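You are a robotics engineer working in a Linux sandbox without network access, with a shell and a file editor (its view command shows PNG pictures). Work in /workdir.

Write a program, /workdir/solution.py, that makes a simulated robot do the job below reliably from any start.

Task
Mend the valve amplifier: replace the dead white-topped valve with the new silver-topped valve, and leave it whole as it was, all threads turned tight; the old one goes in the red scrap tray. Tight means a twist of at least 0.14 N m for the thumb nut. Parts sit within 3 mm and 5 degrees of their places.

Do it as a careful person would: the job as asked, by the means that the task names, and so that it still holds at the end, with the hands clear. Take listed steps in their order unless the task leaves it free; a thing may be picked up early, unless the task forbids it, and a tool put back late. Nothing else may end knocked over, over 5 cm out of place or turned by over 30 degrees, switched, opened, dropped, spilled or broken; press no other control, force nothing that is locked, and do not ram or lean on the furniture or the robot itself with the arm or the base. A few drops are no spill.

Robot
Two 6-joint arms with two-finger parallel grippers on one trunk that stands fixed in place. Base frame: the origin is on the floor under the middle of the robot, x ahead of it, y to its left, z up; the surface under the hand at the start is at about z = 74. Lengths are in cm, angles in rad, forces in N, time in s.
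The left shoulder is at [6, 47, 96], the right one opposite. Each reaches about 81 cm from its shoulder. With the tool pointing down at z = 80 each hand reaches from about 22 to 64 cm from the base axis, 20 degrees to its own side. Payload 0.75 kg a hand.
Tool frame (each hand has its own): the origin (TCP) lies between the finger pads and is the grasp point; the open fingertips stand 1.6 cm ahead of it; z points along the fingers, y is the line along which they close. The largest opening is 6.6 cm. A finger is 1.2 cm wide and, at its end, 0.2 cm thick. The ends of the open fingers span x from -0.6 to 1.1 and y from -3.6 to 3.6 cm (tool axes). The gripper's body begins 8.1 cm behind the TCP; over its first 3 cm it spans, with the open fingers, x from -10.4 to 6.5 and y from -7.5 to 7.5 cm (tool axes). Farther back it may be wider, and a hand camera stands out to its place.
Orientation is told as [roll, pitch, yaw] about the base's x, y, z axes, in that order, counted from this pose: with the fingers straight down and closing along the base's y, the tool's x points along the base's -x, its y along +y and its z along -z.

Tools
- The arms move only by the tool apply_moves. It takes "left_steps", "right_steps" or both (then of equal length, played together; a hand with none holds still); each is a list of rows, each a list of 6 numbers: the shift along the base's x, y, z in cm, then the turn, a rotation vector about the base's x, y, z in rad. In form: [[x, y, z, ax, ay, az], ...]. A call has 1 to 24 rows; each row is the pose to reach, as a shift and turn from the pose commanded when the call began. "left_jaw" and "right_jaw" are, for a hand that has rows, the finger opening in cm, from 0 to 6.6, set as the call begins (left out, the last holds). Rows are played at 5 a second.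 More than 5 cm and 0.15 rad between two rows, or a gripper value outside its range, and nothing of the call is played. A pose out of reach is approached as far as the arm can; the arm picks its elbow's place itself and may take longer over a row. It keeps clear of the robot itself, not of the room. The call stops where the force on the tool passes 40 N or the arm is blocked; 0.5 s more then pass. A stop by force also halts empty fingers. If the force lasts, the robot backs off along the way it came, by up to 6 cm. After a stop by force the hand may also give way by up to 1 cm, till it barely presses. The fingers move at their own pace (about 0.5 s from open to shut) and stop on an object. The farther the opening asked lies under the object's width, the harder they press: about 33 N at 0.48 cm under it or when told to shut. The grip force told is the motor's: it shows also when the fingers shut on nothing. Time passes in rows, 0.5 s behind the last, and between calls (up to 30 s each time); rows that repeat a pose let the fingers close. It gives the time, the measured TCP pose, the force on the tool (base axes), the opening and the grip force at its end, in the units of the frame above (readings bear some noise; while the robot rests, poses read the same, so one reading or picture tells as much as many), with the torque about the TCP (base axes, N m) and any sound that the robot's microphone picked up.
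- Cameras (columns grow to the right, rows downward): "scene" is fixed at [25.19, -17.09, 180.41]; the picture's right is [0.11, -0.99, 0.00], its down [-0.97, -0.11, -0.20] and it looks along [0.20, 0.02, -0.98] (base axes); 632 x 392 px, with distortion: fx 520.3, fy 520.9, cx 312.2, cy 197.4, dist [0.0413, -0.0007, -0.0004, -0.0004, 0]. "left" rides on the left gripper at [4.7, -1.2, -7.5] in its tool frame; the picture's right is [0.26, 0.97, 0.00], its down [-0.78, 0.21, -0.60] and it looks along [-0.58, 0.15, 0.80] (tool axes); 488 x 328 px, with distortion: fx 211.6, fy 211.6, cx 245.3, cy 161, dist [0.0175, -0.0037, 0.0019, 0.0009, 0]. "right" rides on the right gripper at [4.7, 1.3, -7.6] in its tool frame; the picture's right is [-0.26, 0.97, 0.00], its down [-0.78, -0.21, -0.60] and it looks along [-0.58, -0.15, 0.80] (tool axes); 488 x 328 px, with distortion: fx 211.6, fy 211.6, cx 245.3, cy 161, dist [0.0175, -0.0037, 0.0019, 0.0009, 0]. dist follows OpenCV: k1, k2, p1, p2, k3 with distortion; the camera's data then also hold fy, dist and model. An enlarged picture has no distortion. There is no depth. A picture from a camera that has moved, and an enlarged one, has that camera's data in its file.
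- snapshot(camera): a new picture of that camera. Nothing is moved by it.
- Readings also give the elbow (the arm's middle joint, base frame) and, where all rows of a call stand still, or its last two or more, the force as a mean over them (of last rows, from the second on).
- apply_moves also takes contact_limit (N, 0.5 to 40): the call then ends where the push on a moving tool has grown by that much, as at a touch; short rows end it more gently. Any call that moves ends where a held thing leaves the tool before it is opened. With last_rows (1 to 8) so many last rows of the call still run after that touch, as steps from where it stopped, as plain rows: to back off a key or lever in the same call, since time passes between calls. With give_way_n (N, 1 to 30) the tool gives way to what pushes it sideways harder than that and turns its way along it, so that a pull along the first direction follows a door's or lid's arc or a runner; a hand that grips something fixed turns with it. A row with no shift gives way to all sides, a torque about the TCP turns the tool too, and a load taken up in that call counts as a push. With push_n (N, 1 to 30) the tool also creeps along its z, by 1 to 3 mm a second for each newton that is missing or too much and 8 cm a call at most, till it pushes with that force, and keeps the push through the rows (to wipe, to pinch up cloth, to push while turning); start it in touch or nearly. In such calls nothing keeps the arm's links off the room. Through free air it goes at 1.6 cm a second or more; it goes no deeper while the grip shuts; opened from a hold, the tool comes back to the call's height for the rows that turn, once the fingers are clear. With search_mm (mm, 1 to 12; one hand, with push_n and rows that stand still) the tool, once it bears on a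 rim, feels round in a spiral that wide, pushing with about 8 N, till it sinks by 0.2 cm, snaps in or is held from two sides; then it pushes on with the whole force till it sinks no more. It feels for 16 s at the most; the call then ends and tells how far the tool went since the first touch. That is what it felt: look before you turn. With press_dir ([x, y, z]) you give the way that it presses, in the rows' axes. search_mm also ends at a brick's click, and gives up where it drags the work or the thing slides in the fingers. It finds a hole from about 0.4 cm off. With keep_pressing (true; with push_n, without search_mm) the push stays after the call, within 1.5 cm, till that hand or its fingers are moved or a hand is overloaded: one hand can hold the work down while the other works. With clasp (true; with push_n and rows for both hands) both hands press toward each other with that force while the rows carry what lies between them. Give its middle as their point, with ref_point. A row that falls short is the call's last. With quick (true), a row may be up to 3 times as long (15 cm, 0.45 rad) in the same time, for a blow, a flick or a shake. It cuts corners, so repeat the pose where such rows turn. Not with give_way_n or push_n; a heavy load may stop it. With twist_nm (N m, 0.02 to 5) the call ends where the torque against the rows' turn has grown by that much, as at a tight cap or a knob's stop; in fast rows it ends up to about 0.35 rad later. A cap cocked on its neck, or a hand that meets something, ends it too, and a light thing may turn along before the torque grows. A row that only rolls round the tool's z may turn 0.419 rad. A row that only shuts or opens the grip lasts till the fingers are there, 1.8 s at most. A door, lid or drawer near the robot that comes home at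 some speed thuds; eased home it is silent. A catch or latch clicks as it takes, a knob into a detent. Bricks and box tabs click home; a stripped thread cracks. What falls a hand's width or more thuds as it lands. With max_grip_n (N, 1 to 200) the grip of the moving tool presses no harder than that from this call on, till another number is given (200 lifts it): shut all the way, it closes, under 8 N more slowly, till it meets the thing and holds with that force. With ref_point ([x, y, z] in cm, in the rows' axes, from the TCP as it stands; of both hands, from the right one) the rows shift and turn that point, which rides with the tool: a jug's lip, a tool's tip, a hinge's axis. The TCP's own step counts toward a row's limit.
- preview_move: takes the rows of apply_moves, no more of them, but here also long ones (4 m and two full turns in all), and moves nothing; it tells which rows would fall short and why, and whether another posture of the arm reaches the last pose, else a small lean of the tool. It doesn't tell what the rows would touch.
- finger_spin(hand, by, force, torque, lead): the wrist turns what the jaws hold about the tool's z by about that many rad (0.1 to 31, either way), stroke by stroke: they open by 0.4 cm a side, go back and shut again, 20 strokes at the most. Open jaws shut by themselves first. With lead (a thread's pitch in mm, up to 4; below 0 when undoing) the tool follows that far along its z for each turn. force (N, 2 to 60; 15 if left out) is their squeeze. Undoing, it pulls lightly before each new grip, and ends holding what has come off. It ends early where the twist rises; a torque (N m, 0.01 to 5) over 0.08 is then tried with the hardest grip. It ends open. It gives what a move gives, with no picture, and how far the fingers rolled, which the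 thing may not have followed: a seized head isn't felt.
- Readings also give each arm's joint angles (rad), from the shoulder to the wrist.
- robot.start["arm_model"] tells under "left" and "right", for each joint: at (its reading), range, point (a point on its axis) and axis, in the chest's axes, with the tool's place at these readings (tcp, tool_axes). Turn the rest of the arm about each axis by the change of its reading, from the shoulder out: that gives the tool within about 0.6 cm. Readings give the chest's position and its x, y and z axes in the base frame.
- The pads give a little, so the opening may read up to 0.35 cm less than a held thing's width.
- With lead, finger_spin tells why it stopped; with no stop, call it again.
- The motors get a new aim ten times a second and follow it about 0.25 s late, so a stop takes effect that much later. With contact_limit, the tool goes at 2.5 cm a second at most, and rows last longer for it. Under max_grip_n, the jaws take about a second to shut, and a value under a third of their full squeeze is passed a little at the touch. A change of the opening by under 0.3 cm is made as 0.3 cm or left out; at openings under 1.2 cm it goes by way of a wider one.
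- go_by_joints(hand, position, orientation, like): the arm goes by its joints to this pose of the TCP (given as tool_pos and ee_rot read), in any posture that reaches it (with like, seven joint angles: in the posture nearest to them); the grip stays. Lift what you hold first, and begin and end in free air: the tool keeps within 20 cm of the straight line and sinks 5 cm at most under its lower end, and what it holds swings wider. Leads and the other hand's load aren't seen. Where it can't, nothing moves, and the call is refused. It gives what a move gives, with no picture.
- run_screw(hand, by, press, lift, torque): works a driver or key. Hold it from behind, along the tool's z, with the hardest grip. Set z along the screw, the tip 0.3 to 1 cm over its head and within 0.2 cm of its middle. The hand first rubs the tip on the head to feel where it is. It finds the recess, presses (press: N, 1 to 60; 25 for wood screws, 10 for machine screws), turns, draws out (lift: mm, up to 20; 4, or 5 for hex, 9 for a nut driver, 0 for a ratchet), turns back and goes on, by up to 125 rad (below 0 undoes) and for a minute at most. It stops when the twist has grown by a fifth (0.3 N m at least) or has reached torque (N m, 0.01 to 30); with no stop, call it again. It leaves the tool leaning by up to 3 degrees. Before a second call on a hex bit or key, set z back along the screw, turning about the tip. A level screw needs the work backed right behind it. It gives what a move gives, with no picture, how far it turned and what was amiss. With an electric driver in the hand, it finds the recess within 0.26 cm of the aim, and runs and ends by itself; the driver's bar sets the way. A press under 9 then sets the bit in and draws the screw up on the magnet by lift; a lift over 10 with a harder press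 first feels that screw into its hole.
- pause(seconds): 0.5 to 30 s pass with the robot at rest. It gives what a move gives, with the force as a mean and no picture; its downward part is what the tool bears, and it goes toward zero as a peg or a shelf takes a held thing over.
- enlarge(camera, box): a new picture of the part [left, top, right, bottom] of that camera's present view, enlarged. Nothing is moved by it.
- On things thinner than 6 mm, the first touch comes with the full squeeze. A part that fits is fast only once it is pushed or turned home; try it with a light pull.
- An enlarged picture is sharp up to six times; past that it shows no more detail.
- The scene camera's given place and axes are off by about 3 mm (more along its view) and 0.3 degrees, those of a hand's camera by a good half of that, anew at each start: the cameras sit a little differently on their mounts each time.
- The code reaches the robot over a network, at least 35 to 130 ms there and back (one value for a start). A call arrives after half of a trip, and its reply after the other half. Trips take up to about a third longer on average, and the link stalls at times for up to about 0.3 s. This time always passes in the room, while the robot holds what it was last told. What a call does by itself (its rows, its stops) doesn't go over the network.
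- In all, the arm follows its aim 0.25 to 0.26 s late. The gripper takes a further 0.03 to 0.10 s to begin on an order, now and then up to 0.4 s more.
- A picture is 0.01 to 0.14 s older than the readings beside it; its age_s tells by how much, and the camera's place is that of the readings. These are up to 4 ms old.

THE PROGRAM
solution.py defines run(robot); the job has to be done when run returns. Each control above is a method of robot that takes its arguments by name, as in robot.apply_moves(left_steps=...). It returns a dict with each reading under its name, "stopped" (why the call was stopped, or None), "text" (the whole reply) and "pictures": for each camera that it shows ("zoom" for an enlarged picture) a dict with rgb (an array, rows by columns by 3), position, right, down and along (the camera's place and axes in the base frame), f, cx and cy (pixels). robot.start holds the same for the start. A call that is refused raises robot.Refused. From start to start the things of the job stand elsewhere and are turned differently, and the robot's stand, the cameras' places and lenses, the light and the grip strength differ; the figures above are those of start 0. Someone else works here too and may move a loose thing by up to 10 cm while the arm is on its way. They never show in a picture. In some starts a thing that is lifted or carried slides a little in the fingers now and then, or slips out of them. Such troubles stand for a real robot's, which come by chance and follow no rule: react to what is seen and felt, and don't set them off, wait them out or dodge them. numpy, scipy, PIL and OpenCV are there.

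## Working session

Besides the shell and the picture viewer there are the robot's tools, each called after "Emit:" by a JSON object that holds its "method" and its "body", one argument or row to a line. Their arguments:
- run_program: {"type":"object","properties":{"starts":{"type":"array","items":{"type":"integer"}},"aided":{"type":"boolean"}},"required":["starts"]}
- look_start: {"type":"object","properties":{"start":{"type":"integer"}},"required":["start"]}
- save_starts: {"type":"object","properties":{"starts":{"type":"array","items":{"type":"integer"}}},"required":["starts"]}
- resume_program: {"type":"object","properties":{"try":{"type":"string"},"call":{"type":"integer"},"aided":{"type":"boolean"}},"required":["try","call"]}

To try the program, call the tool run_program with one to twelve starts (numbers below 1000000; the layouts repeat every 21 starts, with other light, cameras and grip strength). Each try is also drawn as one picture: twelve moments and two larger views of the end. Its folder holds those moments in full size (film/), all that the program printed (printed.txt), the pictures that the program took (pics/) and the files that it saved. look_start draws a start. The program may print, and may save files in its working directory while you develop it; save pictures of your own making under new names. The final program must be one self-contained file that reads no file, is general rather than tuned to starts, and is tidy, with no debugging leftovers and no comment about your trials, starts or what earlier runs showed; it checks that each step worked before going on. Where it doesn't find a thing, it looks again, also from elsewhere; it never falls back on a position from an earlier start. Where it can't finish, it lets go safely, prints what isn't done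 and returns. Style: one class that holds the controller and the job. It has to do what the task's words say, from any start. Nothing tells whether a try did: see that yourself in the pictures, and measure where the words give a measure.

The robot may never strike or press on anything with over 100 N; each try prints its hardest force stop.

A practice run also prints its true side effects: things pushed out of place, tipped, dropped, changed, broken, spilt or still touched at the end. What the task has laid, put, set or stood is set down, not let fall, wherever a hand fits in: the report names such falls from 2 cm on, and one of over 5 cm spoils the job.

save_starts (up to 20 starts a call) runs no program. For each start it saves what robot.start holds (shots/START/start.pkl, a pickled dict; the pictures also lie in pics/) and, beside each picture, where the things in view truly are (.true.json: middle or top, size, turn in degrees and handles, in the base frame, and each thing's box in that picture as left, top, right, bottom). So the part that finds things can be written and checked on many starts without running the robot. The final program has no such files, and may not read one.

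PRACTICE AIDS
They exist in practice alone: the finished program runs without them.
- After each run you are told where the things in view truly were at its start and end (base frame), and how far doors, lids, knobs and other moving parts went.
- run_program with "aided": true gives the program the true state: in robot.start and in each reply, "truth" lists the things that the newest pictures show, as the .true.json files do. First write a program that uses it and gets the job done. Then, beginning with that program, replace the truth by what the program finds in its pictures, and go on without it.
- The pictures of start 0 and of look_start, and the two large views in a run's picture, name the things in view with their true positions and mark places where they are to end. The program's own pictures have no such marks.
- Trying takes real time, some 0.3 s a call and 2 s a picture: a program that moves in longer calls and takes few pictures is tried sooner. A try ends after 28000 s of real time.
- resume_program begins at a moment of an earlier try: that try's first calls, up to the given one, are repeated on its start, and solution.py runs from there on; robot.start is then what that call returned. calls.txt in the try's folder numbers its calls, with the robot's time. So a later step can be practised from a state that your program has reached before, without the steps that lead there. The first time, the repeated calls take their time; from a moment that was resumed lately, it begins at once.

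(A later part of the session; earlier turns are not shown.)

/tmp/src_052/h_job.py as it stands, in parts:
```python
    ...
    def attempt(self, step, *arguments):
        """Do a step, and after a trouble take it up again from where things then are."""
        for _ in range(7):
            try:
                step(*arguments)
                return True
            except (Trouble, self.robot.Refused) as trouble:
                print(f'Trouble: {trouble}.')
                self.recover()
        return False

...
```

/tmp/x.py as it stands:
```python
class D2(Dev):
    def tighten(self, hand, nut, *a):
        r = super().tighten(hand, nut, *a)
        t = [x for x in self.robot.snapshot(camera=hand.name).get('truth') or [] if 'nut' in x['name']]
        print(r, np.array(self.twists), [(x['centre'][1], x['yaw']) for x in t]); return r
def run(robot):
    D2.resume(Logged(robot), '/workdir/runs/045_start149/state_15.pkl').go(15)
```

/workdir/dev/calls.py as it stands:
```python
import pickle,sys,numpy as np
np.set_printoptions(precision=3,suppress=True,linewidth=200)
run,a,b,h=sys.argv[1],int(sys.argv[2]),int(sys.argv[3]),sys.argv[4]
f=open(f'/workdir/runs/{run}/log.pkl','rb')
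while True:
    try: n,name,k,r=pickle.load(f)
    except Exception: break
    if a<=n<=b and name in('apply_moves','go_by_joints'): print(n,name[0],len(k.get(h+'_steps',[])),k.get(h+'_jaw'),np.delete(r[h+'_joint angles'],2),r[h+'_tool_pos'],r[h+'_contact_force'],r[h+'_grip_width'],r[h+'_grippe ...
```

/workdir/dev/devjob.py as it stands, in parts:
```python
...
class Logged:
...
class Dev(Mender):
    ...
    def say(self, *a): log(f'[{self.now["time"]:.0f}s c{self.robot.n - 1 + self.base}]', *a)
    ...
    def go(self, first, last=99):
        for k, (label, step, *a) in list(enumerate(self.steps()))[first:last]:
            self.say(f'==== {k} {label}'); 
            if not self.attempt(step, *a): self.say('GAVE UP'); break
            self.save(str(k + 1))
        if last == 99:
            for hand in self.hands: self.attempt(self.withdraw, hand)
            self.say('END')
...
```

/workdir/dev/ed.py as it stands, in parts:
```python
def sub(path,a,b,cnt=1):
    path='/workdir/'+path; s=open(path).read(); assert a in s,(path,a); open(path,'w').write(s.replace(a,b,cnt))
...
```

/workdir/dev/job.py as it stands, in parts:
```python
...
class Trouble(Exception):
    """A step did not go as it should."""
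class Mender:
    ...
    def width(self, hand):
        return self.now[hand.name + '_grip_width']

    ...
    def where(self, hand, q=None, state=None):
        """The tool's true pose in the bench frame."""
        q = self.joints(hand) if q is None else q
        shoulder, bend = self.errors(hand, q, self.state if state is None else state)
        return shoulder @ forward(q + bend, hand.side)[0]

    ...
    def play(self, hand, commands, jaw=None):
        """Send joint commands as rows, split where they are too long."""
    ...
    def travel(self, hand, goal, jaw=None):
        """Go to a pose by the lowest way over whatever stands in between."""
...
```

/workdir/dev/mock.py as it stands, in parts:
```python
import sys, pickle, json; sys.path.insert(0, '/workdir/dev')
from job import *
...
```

```bash
cd /workdir; python3 dev/calls.py 052_start151 803 815 left | cut -c1-150; python3 dev/calls.py 052_start157 473 486 right | cut -c1-150;  python3 dev/calls.py 052_start165 527 534 right | cut -c1-150
```

```text
804 a 3 None [ 0.857  0.902  0.614 -0.031  1.51   2.871] [45.4, 2.41, 91.73] [-12.4, 14.1, -2.7] 2.08 33.4 0.02 
805 a 2 None [ 0.859  0.897  0.623 -0.031  1.51   2.871] [45.27, 2.51, 91.78] [16.3, -19.9, 0.8] 2.08 32.9 -0.05 
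806 a 5 None [ 0.859  0.918  0.604 -0.031  1.508  2.873] [45.42, 2.26, 91.08] [2.4, -2.1, 2.9] 2.08 33.4 0.02 
809 a 1 None [ 0.859  0.918  0.616 -0.038  1.517  2.873] [45.25, 2.65, 90.67] [-9.6, 11.4, -2.0] 2.08 33.6 -0.03 
810 a 3 None [ 0.852  0.887  0.618 -0.019  1.518  2.871] [45.32, 2.6, 92.48] [9.1, -10.3, -3.1] 2.08 32.7 0.0 
811 a 4 None [ 0.85   0.902  0.623 -0.023  1.51   2.871] [45.47, 2.71, 91.39] [-3.2, 3.2, 2.2] 2.08 32.7 0.0 
812 a 1 None [ 0.85   0.92   0.604 -0.016  1.517  2.871] [45.44, 2.51, 91.0] [-1.0, 0.2, 1.7] 2.08 33.6 0.03 
813 a 1 None [ 0.85   0.92   0.625 -0.014  1.504  2.871] [45.3, 2.59, 90.29] [12.9, -13.9, 1.2] 2.08 33.0 -0.01 
814 a 1 None [ 0.85   0.92   0.632 -0.014  1.497  2.871] [45.34, 2.61, 90.12] [4.9, -7.7, -2.1] 2.08 32.8 0.0 
815 a 1 None [ 0.852  0.918  0.639 -0.017  1.491  2.873] [45.32, 2.6, 89.98] [-6.9, 6.3, -14.6] 2.08 33.3 0.03 
474 a 2 None [ 0.838  0.951  0.6   -0.035  1.56  -0.728] [45.61, -3.98, 89.17] [-11.0, -12.7, -1.0] 3.51 32.5 0.03 
475 a 1 None [ 0.838  0.941  0.618 -0.03   1.553 -0.726] [45.46, -4.04, 89.19] [9.3, 10.9, -3.3] 3.51 32.7 0.0 
476 a 2 None [ 0.838  0.942  0.641 -0.03   1.539 -0.724] [45.38, -4.18, 88.52] [4.1, 3.4, 3.8] 3.51 32.8 -0.05 
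479 a 1 None [ 0.838  0.953  0.634 -0.037  1.539 -0.728] [45.53, -4.21, 88.1] [-7.2, -7.6, -0.1] 3.51 32.7 -0.02 
480 a 2 None [ 0.834  0.925  0.616 -0.026  1.569 -0.733] [45.46, -4.24, 90.17] [10.4, 11.2, -2.2] 3.51 32.8 -0.01 
481 a 4 None [ 0.834  0.942  0.635 -0.024  1.543 -0.73 ] [45.46, -4.21, 88.6] [2.9, 3.3, 4.5] 3.51 33.2 0.0 
482 a 1 None [ 0.834  0.958  0.62  -0.026  1.55  -0.73 ] [45.49, -4.19, 88.23] [-16.0, -16.1, -2.4] 3.51 33.7 0.02 
483 a 1 None [ 0.834  0.958  0.618 -0.033  1.548 -0.726] [45.66, -4.24, 88.23] [-0.1, 0.1, 2.1] 3.51 32.5 0.01 
484 a 1 None [ 0.833  0.96   0.628 -0.021  1.534 -0.733] [45.64, -4.14, 87.89] [11.7, 13.2, 5.4] 3.51 33.2 -0.02 
485 a 1 None [ 0.831  0.96   0.641 -0.021  1.534 -0.735] [45.5, -4.33, 87.51] [0.3, 0.9, -3.0] 3.51 32.8 0.08 
486 a 3 None [ 0.831  0.909  0.625 -0.023  1.566 -0.731] [45.53, -4.36, 90.89] [18.4, 20.7, 1.1] 3.51 33.0 0.0 
527 a 1 None [ 0.565  0.318  2.351 -0.127  0.571 -0.241] [29.39, -33.77, 76.09] [-0.6, -0.7, 0.1] 2.81 0.1 0.11 
528 a 1 None [ 0.564  0.318  2.351 -0.124  0.564 -0.246] [29.47, -33.7, 76.06] [0.6, 0.2, 2.1] 2.81 0.0 -0.09 
529 a 1 None [ 0.564  0.321  2.351 -0.124  0.559 -0.246] [29.49, -33.7, 76.01] [-0.5, 0.5, 4.3] 2.81 0.1 0.01 
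530 a 1 None [ 0.564  0.328  2.351 -0.122  0.559 -0.246] [29.37, -33.75, 75.74] [-1.6, -1.7, 3.9] 2.81 0.0 0.01 
531 a 2 0 [ 0.557  0.326  2.351 -0.113  0.565 -0.257] [29.4, -33.88, 75.86] [-1.7, -0.4, -0.1] 1.36 33.2 -0.12 
532 a 2 2.56 [ 0.56   0.326  2.349 -0.126  0.56  -0.25 ] [29.55, -33.83, 75.88] [1.8, -0.9, -2.2] 2.58 0.0 -0.08 
533 g 0 None [ 0.56   0.325  2.349 -0.127  0.56  -0.25 ] [29.57, -33.83, 75.88] [2.4, 1.9, -1.7] 2.58 0.1 -0.05 
534 a 3 None [ 0.56   0.223  2.342 -0.12   0.667 -0.26 ] [29.72, -33.92, 78.93] [-0.4, -0.7, -7.0] 2.58 0.1 0.06 
```

```bash
cd /workdir; for f in runs/0[2-5]*/log.txt; do awk -v f=$(basename $(dirname $f)) '/====/{step=$0; sub(/.*==== /,"",step)} /STOPPED.*left the tool/{print f, "(" step ")", $0}' $f; done | sed 's/STOPPED: stopped in//; s/: the held.*time:/ t/' | cut -c1-110; ls /tmp/*.py | head -80 | tr '\n' ' '
```

```text
021_start16 (3 undo the left nut)       row 6 (left hand) t 386.0', "left joints allow a turn about the tool's
021_start16 (3 undo the left nut)       row 17 (left hand) t 401.6', "left joints allow a turn about the tool'
030_start42 (15 tighten the right nut)       row 18 (right hand) t 813.2', "right joints allow a turn about th
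030_start42 (15 tighten the right nut)       row 18 (right hand) t 835.4', "right joints allow a turn about th
030_start42 (15 tighten the right nut)       row 13 (right hand) t 856.8', "right joints allow a turn about th
030_start42 (15 tighten the right nut)       row 18 (right hand) t 887.8', "right joints allow a turn about th
030_start42 (15 tighten the right nut)       row 10 (right hand) t 909.5', "right joints allow a turn about th
030_start54 (15 tighten the right nut)       row 18 (right hand) t 830.7', "right joints allow a turn about th
030_start54 (15 tighten the right nut)       row 11 (right hand) t 856.2', "right joints allow a turn about th
030_start54 (15 tighten the right nut)       row 12 (right hand) t 877.4', "right joints allow a turn about th
030_start54 (15 tighten the right nut)       row 18 (right hand) t 895.9', "right joints allow a turn about th
030_start54 (15 tighten the right nut)       row 6 (right hand) t 923.4', "right joints allow a turn about the
030_start62 (3 undo the left nut)       row 14 (left hand) t 368.6', "left joints allow a turn about the tool'
030_start62 (3 undo the left nut)       row 18 (left hand) t 424.1', "left joints allow a turn about the tool'
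030_start62 (14 put the cage back)       row 5 (right hand) t 950.5', "right joints allow a turn about the too
031_start45 (3 undo the left nut)       row 9 (left hand) t 306.8', "left joints allow a turn about the tool's
034_start64 (15 tighten the right nut)       row 7 (right hand) t 695.1', "right joints allow a turn about the
034_start65 (3 undo the left nut)       row 9 (left hand) t 271.6', "left joints allow a turn about the tool's
034_start65 (3 undo the left nut)       row 9 (left hand) t 290.9', "left joints allow a turn about the tool's
034_start69 (7 lift the retainer off)       row 6 (right hand) t 388.9', "right joints allow a turn about the 
034_start72 (11 put the retainer back)       row 8 (right hand) t 564.6', "right joints allow a turn about the
034_start74 (10 plug the new valve in)       row 1 (right hand) t 547.5', "right joints allow a turn about the
035_start102 (7 lift the retainer off)       row 11 (right hand) t 444.9', "right joints allow a turn about th
043_start108 (1 stand the new valve up)       row 1 (right hand) t 57.4', "right joints allow a turn about the
043_start108 (11 put the retainer back)       row 5 (right hand) t 584.1', "right joints allow a turn about th
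043_start111 (4 lift the cage off)       row 5 (right hand) t 351.7', "right joints allow a turn about the too
045_start138 (15 tighten the right nut)       row 16 (right hand) t 1053.3', "right joints allow a turn about 
052_start155 (7 lift the retainer off)       row 10 (right hand) t 533.0', "right joints allow a turn about th
052_start165 (11 put the retainer back)       row 6 (right hand) t 648.4', "right joints allow a turn about th
/tmp/a.py /tmp/an.py /tmp/b.py /tmp/bv.py /tmp/cmp.py /tmp/drop.py /tmp/e1.py /tmp/e10.py /tmp/e2.py /tmp/e3.py /tmp/e4.py /tmp/e5.py /tmp/e6.py /tmp/e7.py /tmp/e8.py /tmp/e9.py /tmp/exp.py /tmp/fit_in.py /tmp/full.py /tmp/fv.py /tmp/mont.py /tmp/s1.py /tmp/s2.py /tmp/s3.py /tmp/stiff.py /tmp/t.py /tmp/t1.py /tmp/t2.py /tmp/t3.py /tmp/t4.py /tmp/t5.py /tmp/t6.py /tmp/t7.py /tmp/t8.py /tmp/t9.py /tmp/x.py 
```

```bash
cd /workdir; cat /tmp/drop.py; ls runs | grep -E '^0(39|40|41|42)' | tr '\n' ' '
```

```text
def run(robot):
    s = Dev.resume(Logged(robot), '/workdir/runs/035_start87/state_8.pkl')
    rng = np.random.default_rng(SEED)
    hand = s.right; out = []
    def truth():
        return [(t['name'], np.array(t['centre']), t.get('yaw'), t.get('tilt')) for t in s.robot.truth or [] if t['name'] in ('thumb nut', 'push-on cap', 'valve retainer')]
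    for name, xy in DROPS:
        th = s.things[name]
        try:
            s.fetch(th, s.grips(th.sort), [(0, th.T)], [hand])
            T = pose([*xy]) @ grip_pose(0, rng.uniform(-.6, .6), rng.uniform(-.5, .5)) @ pose(R=rot(rng.uniform(-.3, .3) * EX))
            s.travel(hand, T); s.sight(hand)
            s.set_jaw(hand, 5.5); hand.held = None; th.last = s.where(hand)[:3, 3]; th.fitted = False
            s.act('pause', seconds=3)
            s.say('dropped', name, th.last)
        except Trouble as e: s.say('trouble', e); s.recover()
    s.save('D')
    for x, y, z, yaw, lean in LOOKS:
        s.travel(hand, s.in_front(x, y, z, yaw, lean), jaw=6.6); v = s.sight(hand)[0]; tr = truth(); s.say('look', v.nv, tr)
        s.robot.note(truth=tr, nvt=v.nv)
        for n, c, yaw, tl in tr:
            p = moved(inv(s.bench()), c)
            if in_sight(v, p[None], s.screens(hand)).all() and tl is not None:
                w = s.look(hand, p, 1.7 * (7 if 'ret' in n else 1.3) + 1); s.robot.note(nvt=w.nv, item=(n, p, yaw, tl)); log('   close', w.nv, n, p, yaw, tl)
SEED = 1
DROPS = [('right nut', (-8, -24, 12)), ('right cap', (-14, -28, 12)), ('left cap', (-10, -34, 12)), ('retainer', (-3, -14, 14))]
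LOOKS = [(33, -30, 98, 0, 0), (35, -30, 92, 2, 0), (33, -14, 108, 0, .12), (38, -36, 88, -1.5, 0)]
039_start102 040_start102 041_start102 042_start87 
```

```bash
cd /workdir; sed -i 's/for _ in range(7):\n            try/XX/' src/h_job.py; python3 - <<'EOF'
import sys; sys.path.insert(0,'/workdir/dev')
from ed import *
sub(H,"        for _ in range(7):\n            try:","        for _ in range(9):\n            try:")
EOF
cat > /tmp/dropper.py <<'EOF'
class Dropper(Dev):
    """Test only: lets a part go in mid travel."""
    drops = {}
    def follow(self, hand, path, jaw=None):
        name = hand.held and hand.held.name
        if name in self.drops and self.drops[name] == self.step_no and sys._getframe(1).f_code.co_name == 'travel':
            del self.drops[name]; k = max(1, int(len(path) * self.rng.uniform(.1, .95)))
            super().follow(hand, path[:k]); self.say('TESTDROP', name, self.where(hand)[:3, 3])
            self.play(hand, [hand.command] * 3, jaw=self.width(hand) + 1.2); self.play(hand, [hand.command] * 5, jaw=0)
            raise Trouble('test drop')
        return super().follow(hand, path, jaw)
    def some(self, order, drops):
        self.drops = dict(drops); self.rng = np.random.default_rng(int(abs(self.now['right_tool_pos'][0] * 1000 + self.now['left_tool_pos'][1] * 77777)))
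        for k in order:
            self.step_no = k; self.go(k, k + 1)
            if 'GAVE UP' in open('log.txt').read(): break
        self.say('END')
EOF
cat /tmp/dropper.py > /tmp/x.py; cat >> /tmp/x.py <<'EOF'
def run(robot):
    Dropper(Logged(robot)).some([0, 1, 2, 15], {'new valve': 1, 'right nut': 2})
EOF
dev/build.sh /tmp/x.py
```

```text
(no output)
```

Emit:
{"method": "run_program", "body": {
  "starts": [2,3,7,9,13,16,17,19],
  "aided": true
}}

```text
start 2: the program ran to its end; ended at 765 s after 548 calls; force stops 1, the hardest at 43 N; side effects: none; picture: runs/053_start2/film.png
truly, at the start (base frame, cm): valve cage middle [45.7, -5.0, 82.6], turned -90.0 degrees; silver-topped valve middle [45.7, -2.6, 81.1], turned -90.0 degrees; silver-topped valve middle [35.0, -31.5, 75.5], turned 102.0 degrees; thumb nut middle [45.7, 2.8, 88.2], turned -90.0 degrees; thumb nut middle [45.7, -12.8, 88.2], turned -90.0 degrees; dead white-topped valve middle [45.7, -7.4, 81.1], turned -90.0 degrees; amp scrap top [46.0, 18.2, 74.4], turned -90.0 degrees; red scrap tray middle [46.0, 18.2, 75.4], turned -90.0 degrees; amplifier chassis middle [47.9, -5.0, 81.3], turned -90.0 degrees
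truly, at the end (base frame, cm): valve cage middle [45.7, -5.0, 82.6], turned -90.0 degrees; silver-topped valve middle [45.5, -27.0, 79.1], turned -49.0 degrees; thumb nut middle [45.7, 2.8, 88.2], turned -90.0 degrees; thumb nut middle [45.7, -12.8, 88.2], turned -44.0 degrees; dead white-topped valve middle [45.7, -7.4, 81.1], turned -90.0 degrees; amp scrap top [46.0, 18.2, 74.4], turned -90.0 degrees; amplifier chassis middle [47.9, -5.0, 81.3], turned -90.0 degrees; amplifier leaflet middle [75.5, -16.1, 87.3], turned -102.0 degrees; red scrap tray middle [46.0, 18.2, 75.4], turned -90.0 degrees; cream coil middle [47.5, 64.0, 74.6], turned -86.0 degrees
Trouble: test drop.
Trouble: test drop.
Trouble: the right nut is not where it was.
Trouble: the right arm was stopped (stopped in row 1 (right hand): the force on the tool passed its limit at 43 N (the readings are from after the stop); the commanded pose is now the measured one).
Trouble: the right nut is not where it was.
Trouble: the right nut is not where it was.

start 3: the program ran to its end; ended at 440 s after 306 calls; force stops 0; side effects: none; picture: runs/053_start3/film.png
truly, at the start (base frame, cm): valve cage middle [45.7, -5.0, 82.6], turned -90.0 degrees; silver-topped valve middle [45.7, -2.6, 81.1], turned -90.0 degrees; silver-topped valve middle [37.1, -30.9, 75.5], turned -127.0 degrees; thumb nut middle [45.7, 2.8, 88.2], turned -90.0 degrees; thumb nut middle [45.7, -12.8, 88.2], turned -90.0 degrees; dead white-topped valve middle [45.7, -7.4, 81.1], turned -90.0 degrees; amp scrap top [46.0, 18.2, 74.4], turned -90.0 degrees; amplifier chassis middle [48.0, -5.0, 81.3], turned -90.0 degrees; red scrap tray middle [46.0, 18.2, 75.4], turned -90.0 degrees
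truly, at the end (base frame, cm): valve cage middle [45.7, -5.0, 82.6], turned -90.0 degrees; silver-topped valve middle [45.7, -2.6, 81.1], turned -90.0 degrees; silver-topped valve middle [45.3, -27.0, 79.1], turned -113.0 degrees; thumb nut middle [45.7, 2.8, 88.2], turned -90.0 degrees; thumb nut middle [45.7, -12.8, 88.2], turned 95.0 degrees; dead white-topped valve middle [45.7, -7.4, 81.1], turned -90.0 degrees; amp scrap top [46.0, 18.2, 74.4], turned -90.0 degrees; amplifier chassis middle [47.9, -5.0, 81.3], turned -90.0 degrees; amplifier leaflet middle [75.9, -15.9, 87.3], turned -77.0 degrees; red scrap tray middle [46.0, 18.2, 75.4], turned -90.0 degrees; pickup cover middle [51.5, 51.5, 74.9], turned -90.0 degrees; cream coil middle [47.5, 64.0, 74.6], turned -86.0 degrees
Trouble: test drop.
Trouble: test drop.

start 7: the program ran to its end; ended at 411 s after 297 calls; force stops 0; side effects: none; picture: runs/053_start7/film.png
truly, at the start (base frame, cm): valve cage middle [45.7, -10.0, 82.6], turned -90.0 degrees; silver-topped valve middle [45.7, -7.6, 81.1], turned -90.0 degrees; silver-topped valve middle [54.4, -34.1, 75.5], turned -67.0 degrees; thumb nut middle [45.7, -2.2, 88.2], turned -90.0 degrees; thumb nut middle [45.7, -17.8, 88.2], turned -90.0 degrees; dead white-topped valve middle [45.7, -12.4, 81.1], turned -90.0 degrees; amp scrap top [46.0, 13.2, 74.4], turned -90.0 degrees; red scrap tray middle [46.0, 13.2, 75.4], turned -90.0 degrees; amplifier chassis middle [47.9, -10.0, 81.3], turned -90.0 degrees
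truly, at the end (base frame, cm): valve cage middle [45.7, -10.0, 82.6], turned -90.0 degrees; silver-topped valve middle [45.4, -32.0, 79.1], turned 2.0 degrees; thumb nut middle [45.7, -2.2, 88.2], turned -90.0 degrees; thumb nut middle [45.7, -17.8, 88.2], turned 119.0 degrees; amp scrap top [46.0, 13.2, 74.4], turned -90.0 degrees; amplifier chassis middle [47.9, -10.0, 81.3], turned -90.0 degrees; amplifier leaflet middle [76.5, -9.9, 87.3], turned -89.0 degrees; red scrap tray middle [46.0, 13.2, 75.4], turned -90.0 degrees; pickup cover middle [51.5, 46.5, 74.9], turned -90.0 degrees; cream coil middle [47.5, 59.0, 74.6], turned -86.0 degrees
Trouble: test drop.
Trouble: test drop.

start 9: the program ran to its end; ended at 277 s after 182 calls; force stops 0; side effects: none; picture: runs/053_start9/film.png
truly, at the start (base frame, cm): valve cage middle [45.7, -10.0, 82.6], turned -90.0 degrees; silver-topped valve middle [45.7, -7.6, 81.1], turned -90.0 degrees; silver-topped valve middle [51.1, -30.2, 75.5], turned -52.0 degrees; thumb nut middle [45.7, -2.2, 88.2], turned -90.0 degrees; thumb nut middle [45.7, -17.8, 88.2], turned -90.0 degrees; dead white-topped valve middle [45.7, -12.4, 81.1], turned -90.0 degrees; amp scrap top [46.0, 13.2, 74.4], turned -90.0 degrees; red scrap tray middle [46.0, 13.2, 75.4], turned -90.0 degrees; amplifier chassis middle [48.0, -10.0, 81.3], turned -90.0 degrees
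truly, at the end (base frame, cm): valve cage middle [45.7, -10.0, 82.6], turned -90.0 degrees; silver-topped valve middle [45.5, -32.0, 79.1], turned -130.0 degrees; thumb nut middle [45.7, -2.2, 88.2], turned -90.0 degrees; thumb nut middle [45.8, -25.8, 75.1], turned 1.0 degrees; dead white-topped valve middle [45.7, -12.4, 81.1], turned -90.0 degrees; amp scrap top [46.0, 13.2, 74.4], turned -90.0 degrees; amplifier chassis middle [47.9, -10.0, 81.3], turned -90.0 degrees; amplifier leaflet middle [73.0, -19.1, 87.3], turned -90.0 degrees; red scrap tray middle [46.0, 13.2, 75.4], turned -90.0 degrees; pickup cover middle [51.5, 46.5, 74.9], turned -90.0 degrees; cream coil middle [47.5, 59.0, 74.6], turned -86.0 degrees; black coil middle [54.0, 59.0, 74.6], turned -93.0 degrees
Trouble: test drop.
Trouble: test drop.
Trouble: the right nut cannot be reached.
Trouble: the right nut cannot be reached.
Trouble: the right nut cannot be reached.
Trouble: the right nut cannot be reached.
Trouble: the right nut cannot be reached.
Trouble: the right nut cannot be reached.
Trouble: the right nut cannot be reached.
Trouble: the right nut cannot be reached.
Trouble: the right nut cannot be reached.

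start 13: the program ran to its end; ended at 52 s after 45 calls; force stops 0; side effects: none; picture: runs/053_start13/film.png
truly, at the start (base frame, cm): valve cage middle [45.7, -15.0, 82.6], turned -90.0 degrees; silver-topped valve middle [45.7, -12.6, 81.1], turned -90.0 degrees; silver-topped valve middle [53.4, -35.6, 75.5], turned -55.0 degrees; thumb nut middle [45.7, -7.2, 88.2], turned -90.0 degrees; thumb nut middle [45.7, -22.8, 88.2], turned -90.0 degrees; dead white-topped valve middle [45.7, -17.4, 81.1], turned -90.0 degrees; amp scrap top [46.0, 8.2, 74.4], turned -90.0 degrees; red scrap tray middle [46.0, 8.2, 75.4], turned -90.0 degrees; amplifier chassis middle [48.0, -15.0, 81.3], turned -90.0 degrees
truly, at the end (base frame, cm): valve cage middle [45.7, -15.0, 82.6], turned -90.0 degrees; silver-topped valve middle [45.7, -12.6, 81.1], turned -90.0 degrees; silver-topped valve middle [53.0, -30.3, 75.5], turned -109.0 degrees; thumb nut middle [45.7, -7.2, 88.2], turned -90.0 degrees; thumb nut middle [45.7, -22.8, 88.2], turned -90.0 degrees; dead white-topped valve middle [45.7, -17.4, 81.1], turned -90.0 degrees; amp scrap top [46.0, 8.2, 74.4], turned -90.0 degrees; amplifier chassis middle [48.0, -15.0, 81.3], turned -90.0 degrees; pickup cover middle [51.5, 41.5, 74.9], turned -90.0 degrees; cream coil middle [47.5, 54.0, 74.6], turned -86.0 degrees; black coil middle [54.0, 54.0, 74.6], turned -93.0 degrees
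Trouble: test drop.
Trouble: the new valve cannot be reached.
Trouble: the new valve cannot be reached.
Trouble: the new valve cannot be reached.
Trouble: the new valve cannot be reached.
Trouble: the new valve cannot be reached.
Trouble: the new valve cannot be reached.
Trouble: the new valve cannot be reached.
Trouble: the new valve cannot be reached.

start 16: the program ran to its end; ended at 370 s after 246 calls; force stops 0; side effects: none; picture: runs/053_start16/film.png
truly, at the start (base frame, cm): valve cage middle [45.7, -5.0, 82.6], turned -90.0 degrees; silver-topped valve middle [45.7, -2.6, 81.1], turned -90.0 degrees; silver-topped valve middle [37.1, -33.7, 75.5], turned -41.0 degrees; thumb nut middle [45.7, 2.8, 88.2], turned -90.0 degrees; thumb nut middle [45.7, -12.8, 88.2], turned -90.0 degrees; dead white-topped valve middle [45.7, -7.4, 81.1], turned -90.0 degrees; amp scrap top [46.0, 18.2, 74.4], turned -90.0 degrees; amplifier chassis middle [48.0, -5.0, 81.3], turned -90.0 degrees; red scrap tray middle [46.0, 18.2, 75.4], turned -90.0 degrees
truly, at the end (base frame, cm): valve cage middle [45.7, -5.0, 82.6], turned -90.0 degrees; silver-topped valve middle [45.4, -27.1, 79.1], turned -125.0 degrees; thumb nut middle [45.7, 2.8, 88.2], turned -90.0 degrees; thumb nut middle [45.7, -12.8, 88.2], turned 128.0 degrees; amp scrap top [46.0, 18.2, 74.4], turned -90.0 degrees; amplifier chassis middle [48.0, -5.0, 81.3], turned -90.0 degrees; amplifier leaflet middle [73.5, -18.2, 87.3], turned -100.0 degrees; red scrap tray middle [46.0, 18.2, 75.4], turned -90.0 degrees; pickup cover middle [51.5, 51.5, 74.9], turned -90.0 degrees; cream coil middle [47.5, 64.0, 74.6], turned -86.0 degrees
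Trouble: test drop.
Trouble: test drop.

start 17: the program ran to its end; ended at 271 s after 176 calls; force stops 0; side effects: none; picture: runs/053_start17/film.png
truly, at the start (base frame, cm): valve cage middle [45.7, -15.0, 82.6], turned -90.0 degrees; silver-topped valve middle [45.7, -12.6, 81.1], turned -90.0 degrees; silver-topped valve middle [54.9, -38.3, 75.5], turned 155.0 degrees; thumb nut middle [45.7, -7.2, 88.2], turned -90.0 degrees; thumb nut middle [45.7, -22.8, 88.2], turned -90.0 degrees; dead white-topped valve middle [45.7, -17.4, 81.1], turned -90.0 degrees; amp scrap top [46.0, 8.2, 74.4], turned -90.0 degrees; red scrap tray middle [46.0, 8.2, 75.4], turned -90.0 degrees; amplifier chassis middle [47.9, -15.0, 81.3], turned -90.0 degrees
truly, at the end (base frame, cm): valve cage middle [45.7, -15.0, 82.6], turned -90.0 degrees; silver-topped valve middle [45.7, -12.6, 81.1], turned -90.0 degrees; silver-topped valve middle [45.4, -37.0, 79.1], turned 156.0 degrees; thumb nut middle [45.7, -7.2, 88.2], turned -90.0 degrees; thumb nut middle [44.1, -30.2, 74.7], turned -95.0 degrees; dead white-topped valve middle [45.7, -17.4, 81.1], turned -90.0 degrees; amp scrap top [46.0, 8.2, 74.4], turned -90.0 degrees; amplifier chassis middle [47.9, -15.0, 81.3], turned -90.0 degrees; amplifier leaflet middle [71.8, -2.6, 87.3], turned -75.0 degrees; red scrap tray middle [46.0, 8.2, 75.4], turned -90.0 degrees; pickup cover middle [51.5, 41.5, 74.9], turned -90.0 degrees; cream coil middle [47.5, 54.0, 74.6], turned -86.0 degrees
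Trouble: test drop.
Trouble: test drop.
Trouble: the right nut cannot be reached.
Trouble: the right nut cannot be reached.
Trouble: the right nut cannot be reached.
Trouble: the right nut cannot be reached.
Trouble: the right nut cannot be reached.
Trouble: the right nut cannot be reached.
Trouble: the right nut cannot be reached.
Trouble: the right nut cannot be reached.
Trouble: the right nut cannot be reached.

start 19: the program ran to its end; ended at 215 s after 134 calls; force stops 0; side effects: none; picture: runs/053_start19/film.png
truly, at the start (base frame, cm): valve cage middle [50.7, -15.0, 82.6], turned -90.0 degrees; silver-topped valve middle [50.7, -12.6, 81.1], turned -90.0 degrees; silver-topped valve middle [35.5, -33.9, 75.5], turned 104.0 degrees; thumb nut middle [50.7, -7.2, 88.2], turned -90.0 degrees; thumb nut middle [50.7, -22.8, 88.2], turned -90.0 degrees; dead white-topped valve middle [50.7, -17.4, 81.1], turned -90.0 degrees; amp scrap top [51.0, 8.2, 74.4], turned -90.0 degrees; red scrap tray middle [51.0, 8.2, 75.4], turned -90.0 degrees; amplifier chassis middle [52.9, -15.0, 81.3], turned -90.0 degrees
truly, at the end (base frame, cm): valve cage middle [50.7, -15.0, 82.6], turned -90.0 degrees; thumb nut middle [50.7, -7.2, 88.2], turned -90.0 degrees; thumb nut middle [48.4, -29.2, 74.7], turned -48.0 degrees; dead white-topped valve middle [50.7, -17.4, 81.1], turned -90.0 degrees; amp scrap top [51.0, 8.2, 74.4], turned -90.0 degrees; amplifier chassis middle [52.9, -15.0, 81.3], turned -90.0 degrees; amplifier leaflet middle [77.9, -13.5, 87.3], turned -106.0 degrees; red scrap tray middle [51.0, 8.2, 75.4], turned -90.0 degrees; cream coil middle [52.5, 54.0, 74.6], turned -86.0 degrees; pickup cover middle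 [56.5, 41.5, 74.9], turned -90.0 degrees
Trouble: test drop.
Trouble: test drop.
Trouble: the right nut cannot be reached.
Trouble: the right nut cannot be reached.
Trouble: the right nut cannot be reached.
Trouble: the right nut cannot be reached.
Trouble: the right nut cannot be reached.
Trouble: the right nut cannot be reached.
Trouble: the right nut cannot be reached.
Trouble: the right nut cannot be reached.
Trouble: the right nut cannot be reached.
```

```bash
cd /workdir; ls; ls src; wc -l src/*; cat src/[a-h]_*.py > solution.py; python3 -c "import ast;ast.parse(open('solution.py').read())"; diff -r /tmp/src_052 src | head -30; ls runs | tail -15
```

```text
__pycache__
dev
pics
runs
shots
solution.py
src
start0
a_geometry.py
b_shapes.py
c_models.py
d_vision.py
e_control.py
f_sensing.py
g_handling.py
h_job.py
   95 src/a_geometry.py
  134 src/b_shapes.py
  203 src/c_models.py
  222 src/d_vision.py
  299 src/e_control.py
  185 src/f_sensing.py
  267 src/g_handling.py
  272 src/h_job.py
 1677 total
diff -r /tmp/src_052/h_job.py src/h_job.py
247c247
<         for _ in range(7):
---
>         for _ in range(9):
052_start155
052_start156
052_start157
052_start158
052_start159
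052_start160
052_start165
053_start13
053_start16
053_start17
053_start19
053_start2
053_start3
053_start7
053_start9
```

```bash
cd /workdir; cat src/g_handling.py
```

```text
    # ------------------------------------------------------------------------------------------ handling

    def trim(self, hand, goal, point=PAD, turning=False, above=0., within=.003):
        """Bring a point of the tool to its place at goal, or to where the shoulder alone will lower it there.

        The wrist makes small corrections; for a large one, or one in height, the arm comes down anew.
        """
        weights, bias, free = np.diag([1, 1, 1, 0, 0, 20 * turning]), 0, [1, 3, 4, 5]
        for tries_left in range(6, -1, -1):
            T, change = self.where(hand), np.zeros(6)
            J = np.kron(np.eye(2), self.bench()[:3, :3].T) @ jacobian(self.joints(hand), hand.side, point)
            miss = np.r_[moved(goal, point) - moved(T, point), gap(goal, T)[3:]]
            change[free] = np.linalg.lstsq(weights @ J[:, free], weights @ miss, rcond=.002)[0]
            leaning = norm(gap(self.where(hand, self.solve(hand, goal)), shifted(T, J @ change))[3:5])
            change[1], low = 0, miss[2] + above
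            coarse = abs(low) > .3 or np.abs(change[3:5]).max() > .03 or leaning > .04
            if not tries_left or not coarse and np.abs(change).max() < within:
                break
            if coarse and tries_left > 2:
                bias = np.clip(bias + .6 * low, -.6, .6)
                aim = shifted(goal, (above + bias) * EZ)
                aim = shifted(aim, (moved(goal, point) - moved(self.where(hand, self.solve(hand, goal)), point)))
                self.glide(hand, shifted(aim, 1.2 * EZ))
                self.glide(hand, aim, .5)
            else:
                self.inch(hand, np.clip(change, -.03, .03), rows=1)
        if norm(miss[:3] + above * EZ) > .7 + above / 2:
            raise Trouble(f'the {hand.name} hand does not get to its place')

    def lower(self, hand, depth, point):
        """Lower a point of the tool by the shoulder alone, by a depth or till the tool bears on something."""
        steps = int(abs(depth) / .3) + 1
        for _ in range(steps):
            self.inch(hand, np.eye(6)[1] * -depth / steps / jacobian(self.joints(hand), hand.side, point)[2, 1], rows=1)
            if self.now[hand.name + '_contact_force'][2] > TOUCH:
                break

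    def settle(self, hand, goal, point, turning=False, beyond=0.):
        """From just above, bring a point of the tool down to its place at goal, or try to bring it beyond."""
        self.trim(hand, goal, point, turning, HOVER)
        self.lower(hand, max(0, (moved(self.where(hand), point) - moved(goal, point))[2] + beyond), point)

    def press(self, hand, goal, force):
        """Aim at a pose and as far beyond it, downward, as gives a force there."""
        q = self.solve(hand, goal)
        torques = -force * jacobian(q, hand.side, PAD)[2]
        hand.way = np.where(COMPLIANCE > 0, np.sign(torques), hand.way)
        command = q + lag(q, hand.side, hand.way) + COMPLIANCE * torques
        self.play(hand, np.linspace(hand.command, command, 5)[1:])

    def headroom(self, thing, T):
        """How far above a grip the fingertips are well clear of the thing."""
        top = (moved(thing.T, thing.sort.points[:, :3])[:, 2] + thing.sort.points[:, 3]).max()
        return top - moved(T, 1.68 * EZ)[2] + 1.8

    def approach(self, hand, thing, grip, spread=.4):
        """Put the open fingers round a thing, after a look at it from just above."""
        sort, room = thing.sort, self.headroom(thing, thing.T @ grip)
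        self.travel(hand, shifted(thing.T @ grip, room * EZ), jaw=sort.opening)
        views = self.sight(hand, moved(thing.T, sort.middle), sort.span + 1.5)
        if not self.spot(hand, thing, views[1], .1 if thing.fitted else spread).good and not thing.fitted:
            self.lose(thing, thing.T)
        self.glide(hand, shifted(thing.T @ grip, (room - 1) * EZ))
        self.glide(hand, shifted(thing.T @ grip, HOVER * EZ), .8)
        self.settle(hand, thing.T @ grip, moved(inv(grip), NUT.middle) if sort is NUT else PAD)

    def forget(self, thing, T):
        """Note that a thing has to be looked for near a pose."""
        thing.T, thing.last, thing.fitted = None, moved(T, thing.sort.middle), False

    def lose(self, thing, T):
        self.forget(thing, T)
        raise Trouble(f'the {thing.name} is not where it was')

    def pinch(self, hand, thing):
        self.set_jaw(hand, 0)
        if abs(self.width(hand) - thing.sort.width) > .4:
            self.lose(thing, thing.T)

    def grasp(self, hand, thing, grip):
        """Shut the fingers on a thing; they centre it and square it to their faces."""
        self.pinch(hand, thing)
        astray = offset(inv(self.where(hand)) @ thing.T @ grip, pose(), PAD)
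        hand.taken = hand.grip = nudged(pose(), astray * [1, 0, 1, 0, 1, 0], PAD) @ inv(grip)
        hand.held, thing.T, thing.unrest = thing, None, .04

    def grips(self, sort):
        """Ways to take an upright part from above, each with a cost; a long part anywhere along it."""
        leans = (0,) if sort is NUT else (0, .15, -.15, .3, -.3)
        if not sort.folds:
            return [(abs(lean), grip_pose(sort.hold, yaw, lean) @ TIPS) for lean in leans for yaw in headings(8)]
        return [(abs(lean) + .5 * abs(along) + 2 * higher,
                 pose(along * EY) @ grip_pose(sort.hold - .35 + higher, side * np.pi / 2, lean) @ TIPS)
                for along, lean, higher, side in product((0, 2.5, -2.5, 5, -5), leans, (0, .35), (1, -1))]

    def holds(self, sort, slant):
        """Ways to take a thing whose axis slants by some angle, each with a cost."""
        if sort.folds:
            return self.grips(sort)
        back = pose(-max(.3, 1.4 - sort.width / 2) * EZ)
        return [(abs(lean) + 3 * abs(roll * np.sin(slant)),
                 grip_pose(sort.waist, flip + roll, np.cos(flip) * (lean - slant)) @ back)
                for lean, roll, flip in product((0, .25, -.25, .5, -.5, .7, -.7),
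                                                (0, .25, -.25, .45, -.45, 1, -1, 1.57), (0, np.pi))]

    def take(self, thing, plan):
        """Have a thing in a hand as planned, lifted clear."""
        if plan.cost == np.inf:
            raise Trouble(f'there is no good grip for the {thing.name}')
        hand = self.use(plan.hand)
        if not hand.held:
            self.approach(hand, thing, plan.grip)
            self.grasp(hand, thing, plan.grip)
            self.rise(hand, thing.sort.entry + .5, .4)
            self.rise(hand, (thing.sort.guided - thing.sort.entry) * thing.fitted + 1.5)
            thing.fitted = False
        return hand, plan.goal

    def fetch(self, thing, grips, goals, hands=None, easy=np.inf):
        """Take a thing in one of some grips that suits one of some goals; if that is not easy, move it first."""
        hands = hands or self.hands
        for limit in easy, np.inf, np.inf, np.inf, None:
            self.recall(thing)
            plan = self.plan(thing, grips, goals, hands)
            if thing.fitted or limit is None or plan.cost < limit:
                return self.take(thing, plan)
            self.rearrange(thing, grips[0][1], goals, hands)

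    def rearrange(self, thing, grip, goals, hands):
        """Move a thing that lies badly to where a grip is easy, and turn it as near to its usual pose as can be."""
        sort, scene = thing.sort, self.scene(without=thing)

        def effort(hand, T):
            return min(6, self.effort(hand, shifted(T @ grip, .4 * EZ), sort.opening, scene, askew=sort.askew))

        user, holder = min(hands, key=lambda hand: min(effort(hand, T) for _, T in goals)), self.holder(thing)
        turns = [(10 * (slant - sort.slants[0]), rest) for slant, rest in zip(sort.slants, sort.rests)]
        turns += [(1.5, resting(sort, slant)) for slant in (.25, -.25) if len(sort.slants) > 1]
        places = [(cost + far + 2 * effort(user, T), T @ inv(sort.rests[0]))
                  for far, spot in ((0, (-10, -27)), (2, (-14, -7)))
                  for cost, T in self.parking(thing, spot, headings(8))]
        holds = [(0, inv(holder.grip))] if holder else self.holds(sort, tilt(thing.T))
        places = [(cost + more, T @ rest) for cost, T in places for more, rest in turns]
        plan = self.plan(thing, holds, places, self.hands)
        if plan.cost == np.inf and not holder:
            return self.shove(thing, holds)
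        self.set_down(*self.take(thing, plan))
        self.forget(thing, thing.T)

    def shove(self, thing, holds):
        """Push a thing that lies too near something for any grip toward more room, best along its length."""
        sort, scene, best = thing.sort, self.scene(without=thing), Record(cost=np.inf)
        points = moved(thing.T, sort.points[:, :3])
        for yaw in headings(8):
            way = rot(yaw * EZ) @ unit(np.cross(EZ, thing.T[:3, 1]))
            rooms = [distance(scene, points + way * far).min() for far in (2, 4, 6, 8, 10)]
            ahead = moved(self.bench(), points + 10 * way)[:, 0]
            if min(rooms) < -.1 or ahead.min() < NEAR_X or ahead.max() > FAR_X:
                continue
            worth = 3 * min(rooms[-1], 3) + np.ptp(points @ way) - .1 * ahead.mean()
            for (cost, grip), hand in product(holds, self.hands):
                T, cost = thing.T @ grip, cost - worth + 3 * (hand is self.left)
                behind = (points @ way - sort.points[:, 3]).min() - moved(T, 1.3 * EZ) @ way - 1.6
                path = [shifted(T, way * (behind + far)) for far in (0, 5.5, 11)]
                for T in path:
                    cost += self.effort(hand, T, 1.2, scene) if cost < best.cost else 0
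                if cost < best.cost:
                    best = Record(cost=cost, hand=hand, start=path[0], end=path[-1], place=shifted(thing.T, 10 * way))
        if best.cost == np.inf:
            raise Trouble(f'the {thing.name} cannot be reached')
        hand = self.use(best.hand)
        self.travel(hand, shifted(best.start, 5 * EZ), jaw=1.2)
        self.sight(hand)
        self.forget(thing, best.place)
        self.glide(hand, best.start)
        self.glide(hand, best.end, .6)
        self.rise(hand, 5)

    def use(self, hand):
        """Get the other hand out of this one's way."""
        other = self.left if hand is self.right else self.right
        if -other.side * moved(self.bench(), self.where(other)[:3, 3])[1] < 36:
            self.stand_by(other)
        return hand

    def release(self, hand, T):
        """Let go of the held thing, which now stands at T, and draw back to where the camera sees it."""
        thing = hand.held
        self.set_jaw(hand, thing.sort.opening)
        hand.held, thing.T = None, T
        self.rise(hand, self.headroom(thing, self.where(hand)))
        views = self.sight(hand, moved(T, thing.sort.middle), thing.sort.span + 1.5)
        if not self.spot(hand, thing, views[1], .1 if thing.fitted else .5).good:
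            self.lose(thing, T)

    def set_down(self, hand, goal):
        """Lower the held thing onto what is under its goal, and let go."""
        sort = hand.held.sort
        self.travel(hand, shifted(goal @ inv(hand.grip), 2.5 * EZ))
        self.sight(hand)
        short = lacking(goal @ inv(hand.grip), sort.width)
        T = shifted(goal @ inv(hand.grip), short * EZ)
        self.glide(hand, shifted(T, 1.5 * EZ))
        self.glide(hand, shifted(T, HOVER * EZ), .4)
        self.lower(hand, max(0, gap(self.where(hand), T)[2] + .25), PAD)
        if lacking(shifted(T, -.1 * EZ), sort.width):
            self.lower(hand, -.25, PAD)
        astray = moved(self.where(hand) @ hand.grip, sort.middle) - moved(goal, sort.middle)
        if astray[2] > short + 1.5:
            raise Trouble(f'something is in the way of the {hand.held.name}')
        self.release(hand, shifted(goal, astray * [1, 1, 0]))

    def height_over(self, hand, seat):
        """How high the held part is over its seat. The arm bends when it presses, so this is not kept."""
        kept, mouth = (self.state, self.cov.copy()), hand.held.sort.mouth
        self.sight(hand, slack=2.5)
        height = moved(self.where(hand) @ hand.grip, mouth)[2] - moved(seat, mouth)[2]
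        self.state, self.cov = kept
        return height

    def engage(self, hand, seat, feel=False):
        """Start the held part onto the pins or into the hole of its seat, trying round about if it sticks.

        With feel it is twisted till its pins drop in. Gives the seat, turned as the part then is.
        """
        sort = hand.held.sort
        focus, keyed = moved(seat, sort.mouth + sort.entry * EZ), sort.folds == 2

        def over(height):
            return shifted(seat, height * EZ) @ inv(hand.grip)

        self.travel(hand, over(sort.guided + 2.4))
        self.sight(hand, focus, sort.span + 2)
        self.glide(hand, over(sort.guided + 1.4))
        for aside in np.vstack([np.zeros((3, 3)), .13 * circle(6)[[0, 3, 1, 4, 2, 5]], .25 * circle(6)]):
            self.glide(hand, over(sort.entry + 1.4))
            self.glide(hand, over(sort.entry + HOVER), .4)
            self.sight(hand, focus, sort.span + 2)
            point = moved(hand.grip, sort.mouth)
            self.settle(hand, shifted(over(sort.entry), aside), point, keyed, beyond=1)
            if feel:
                self.twist_in(hand, point)
            if self.height_over(hand, seat) < sort.started:
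                return seat @ turned(0 if keyed else gap(self.where(hand) @ hand.grip, seat)[5])
        raise Trouble(f'the {hand.held.name} does not go onto its seat')

    def twist(self, hand):
        """The torque that holds the tool back from turning about its z."""
        return -np.dot(self.now[hand.name + '_torque'], (self.bench() @ self.where(hand))[:3, 2])

    def twist_in(self, hand, point):
        """Turn a valve that bears on its pins till they catch in their holes."""
        way = -np.sign(hand.command[5])
        for _ in range(16):
            self.roll(hand, .07 * way)
            if abs(self.twist(hand)) > .18:
                self.roll(hand, -.05 * way)
                return self.lower(hand, .4, point)

    def push_home(self, hand, seat, force):
        """Press the engaged part down onto its seat, and see that it is there."""
        for share in (.3, .7, 1):
            self.press(hand, seat @ inv(hand.grip), share * force)
        height = self.height_over(hand, seat)
        self.press(hand, shifted(seat, height * EZ) @ inv(hand.grip), 0)
        if height > .45:
            raise Trouble(f'the {hand.held.name} does not go home')
```

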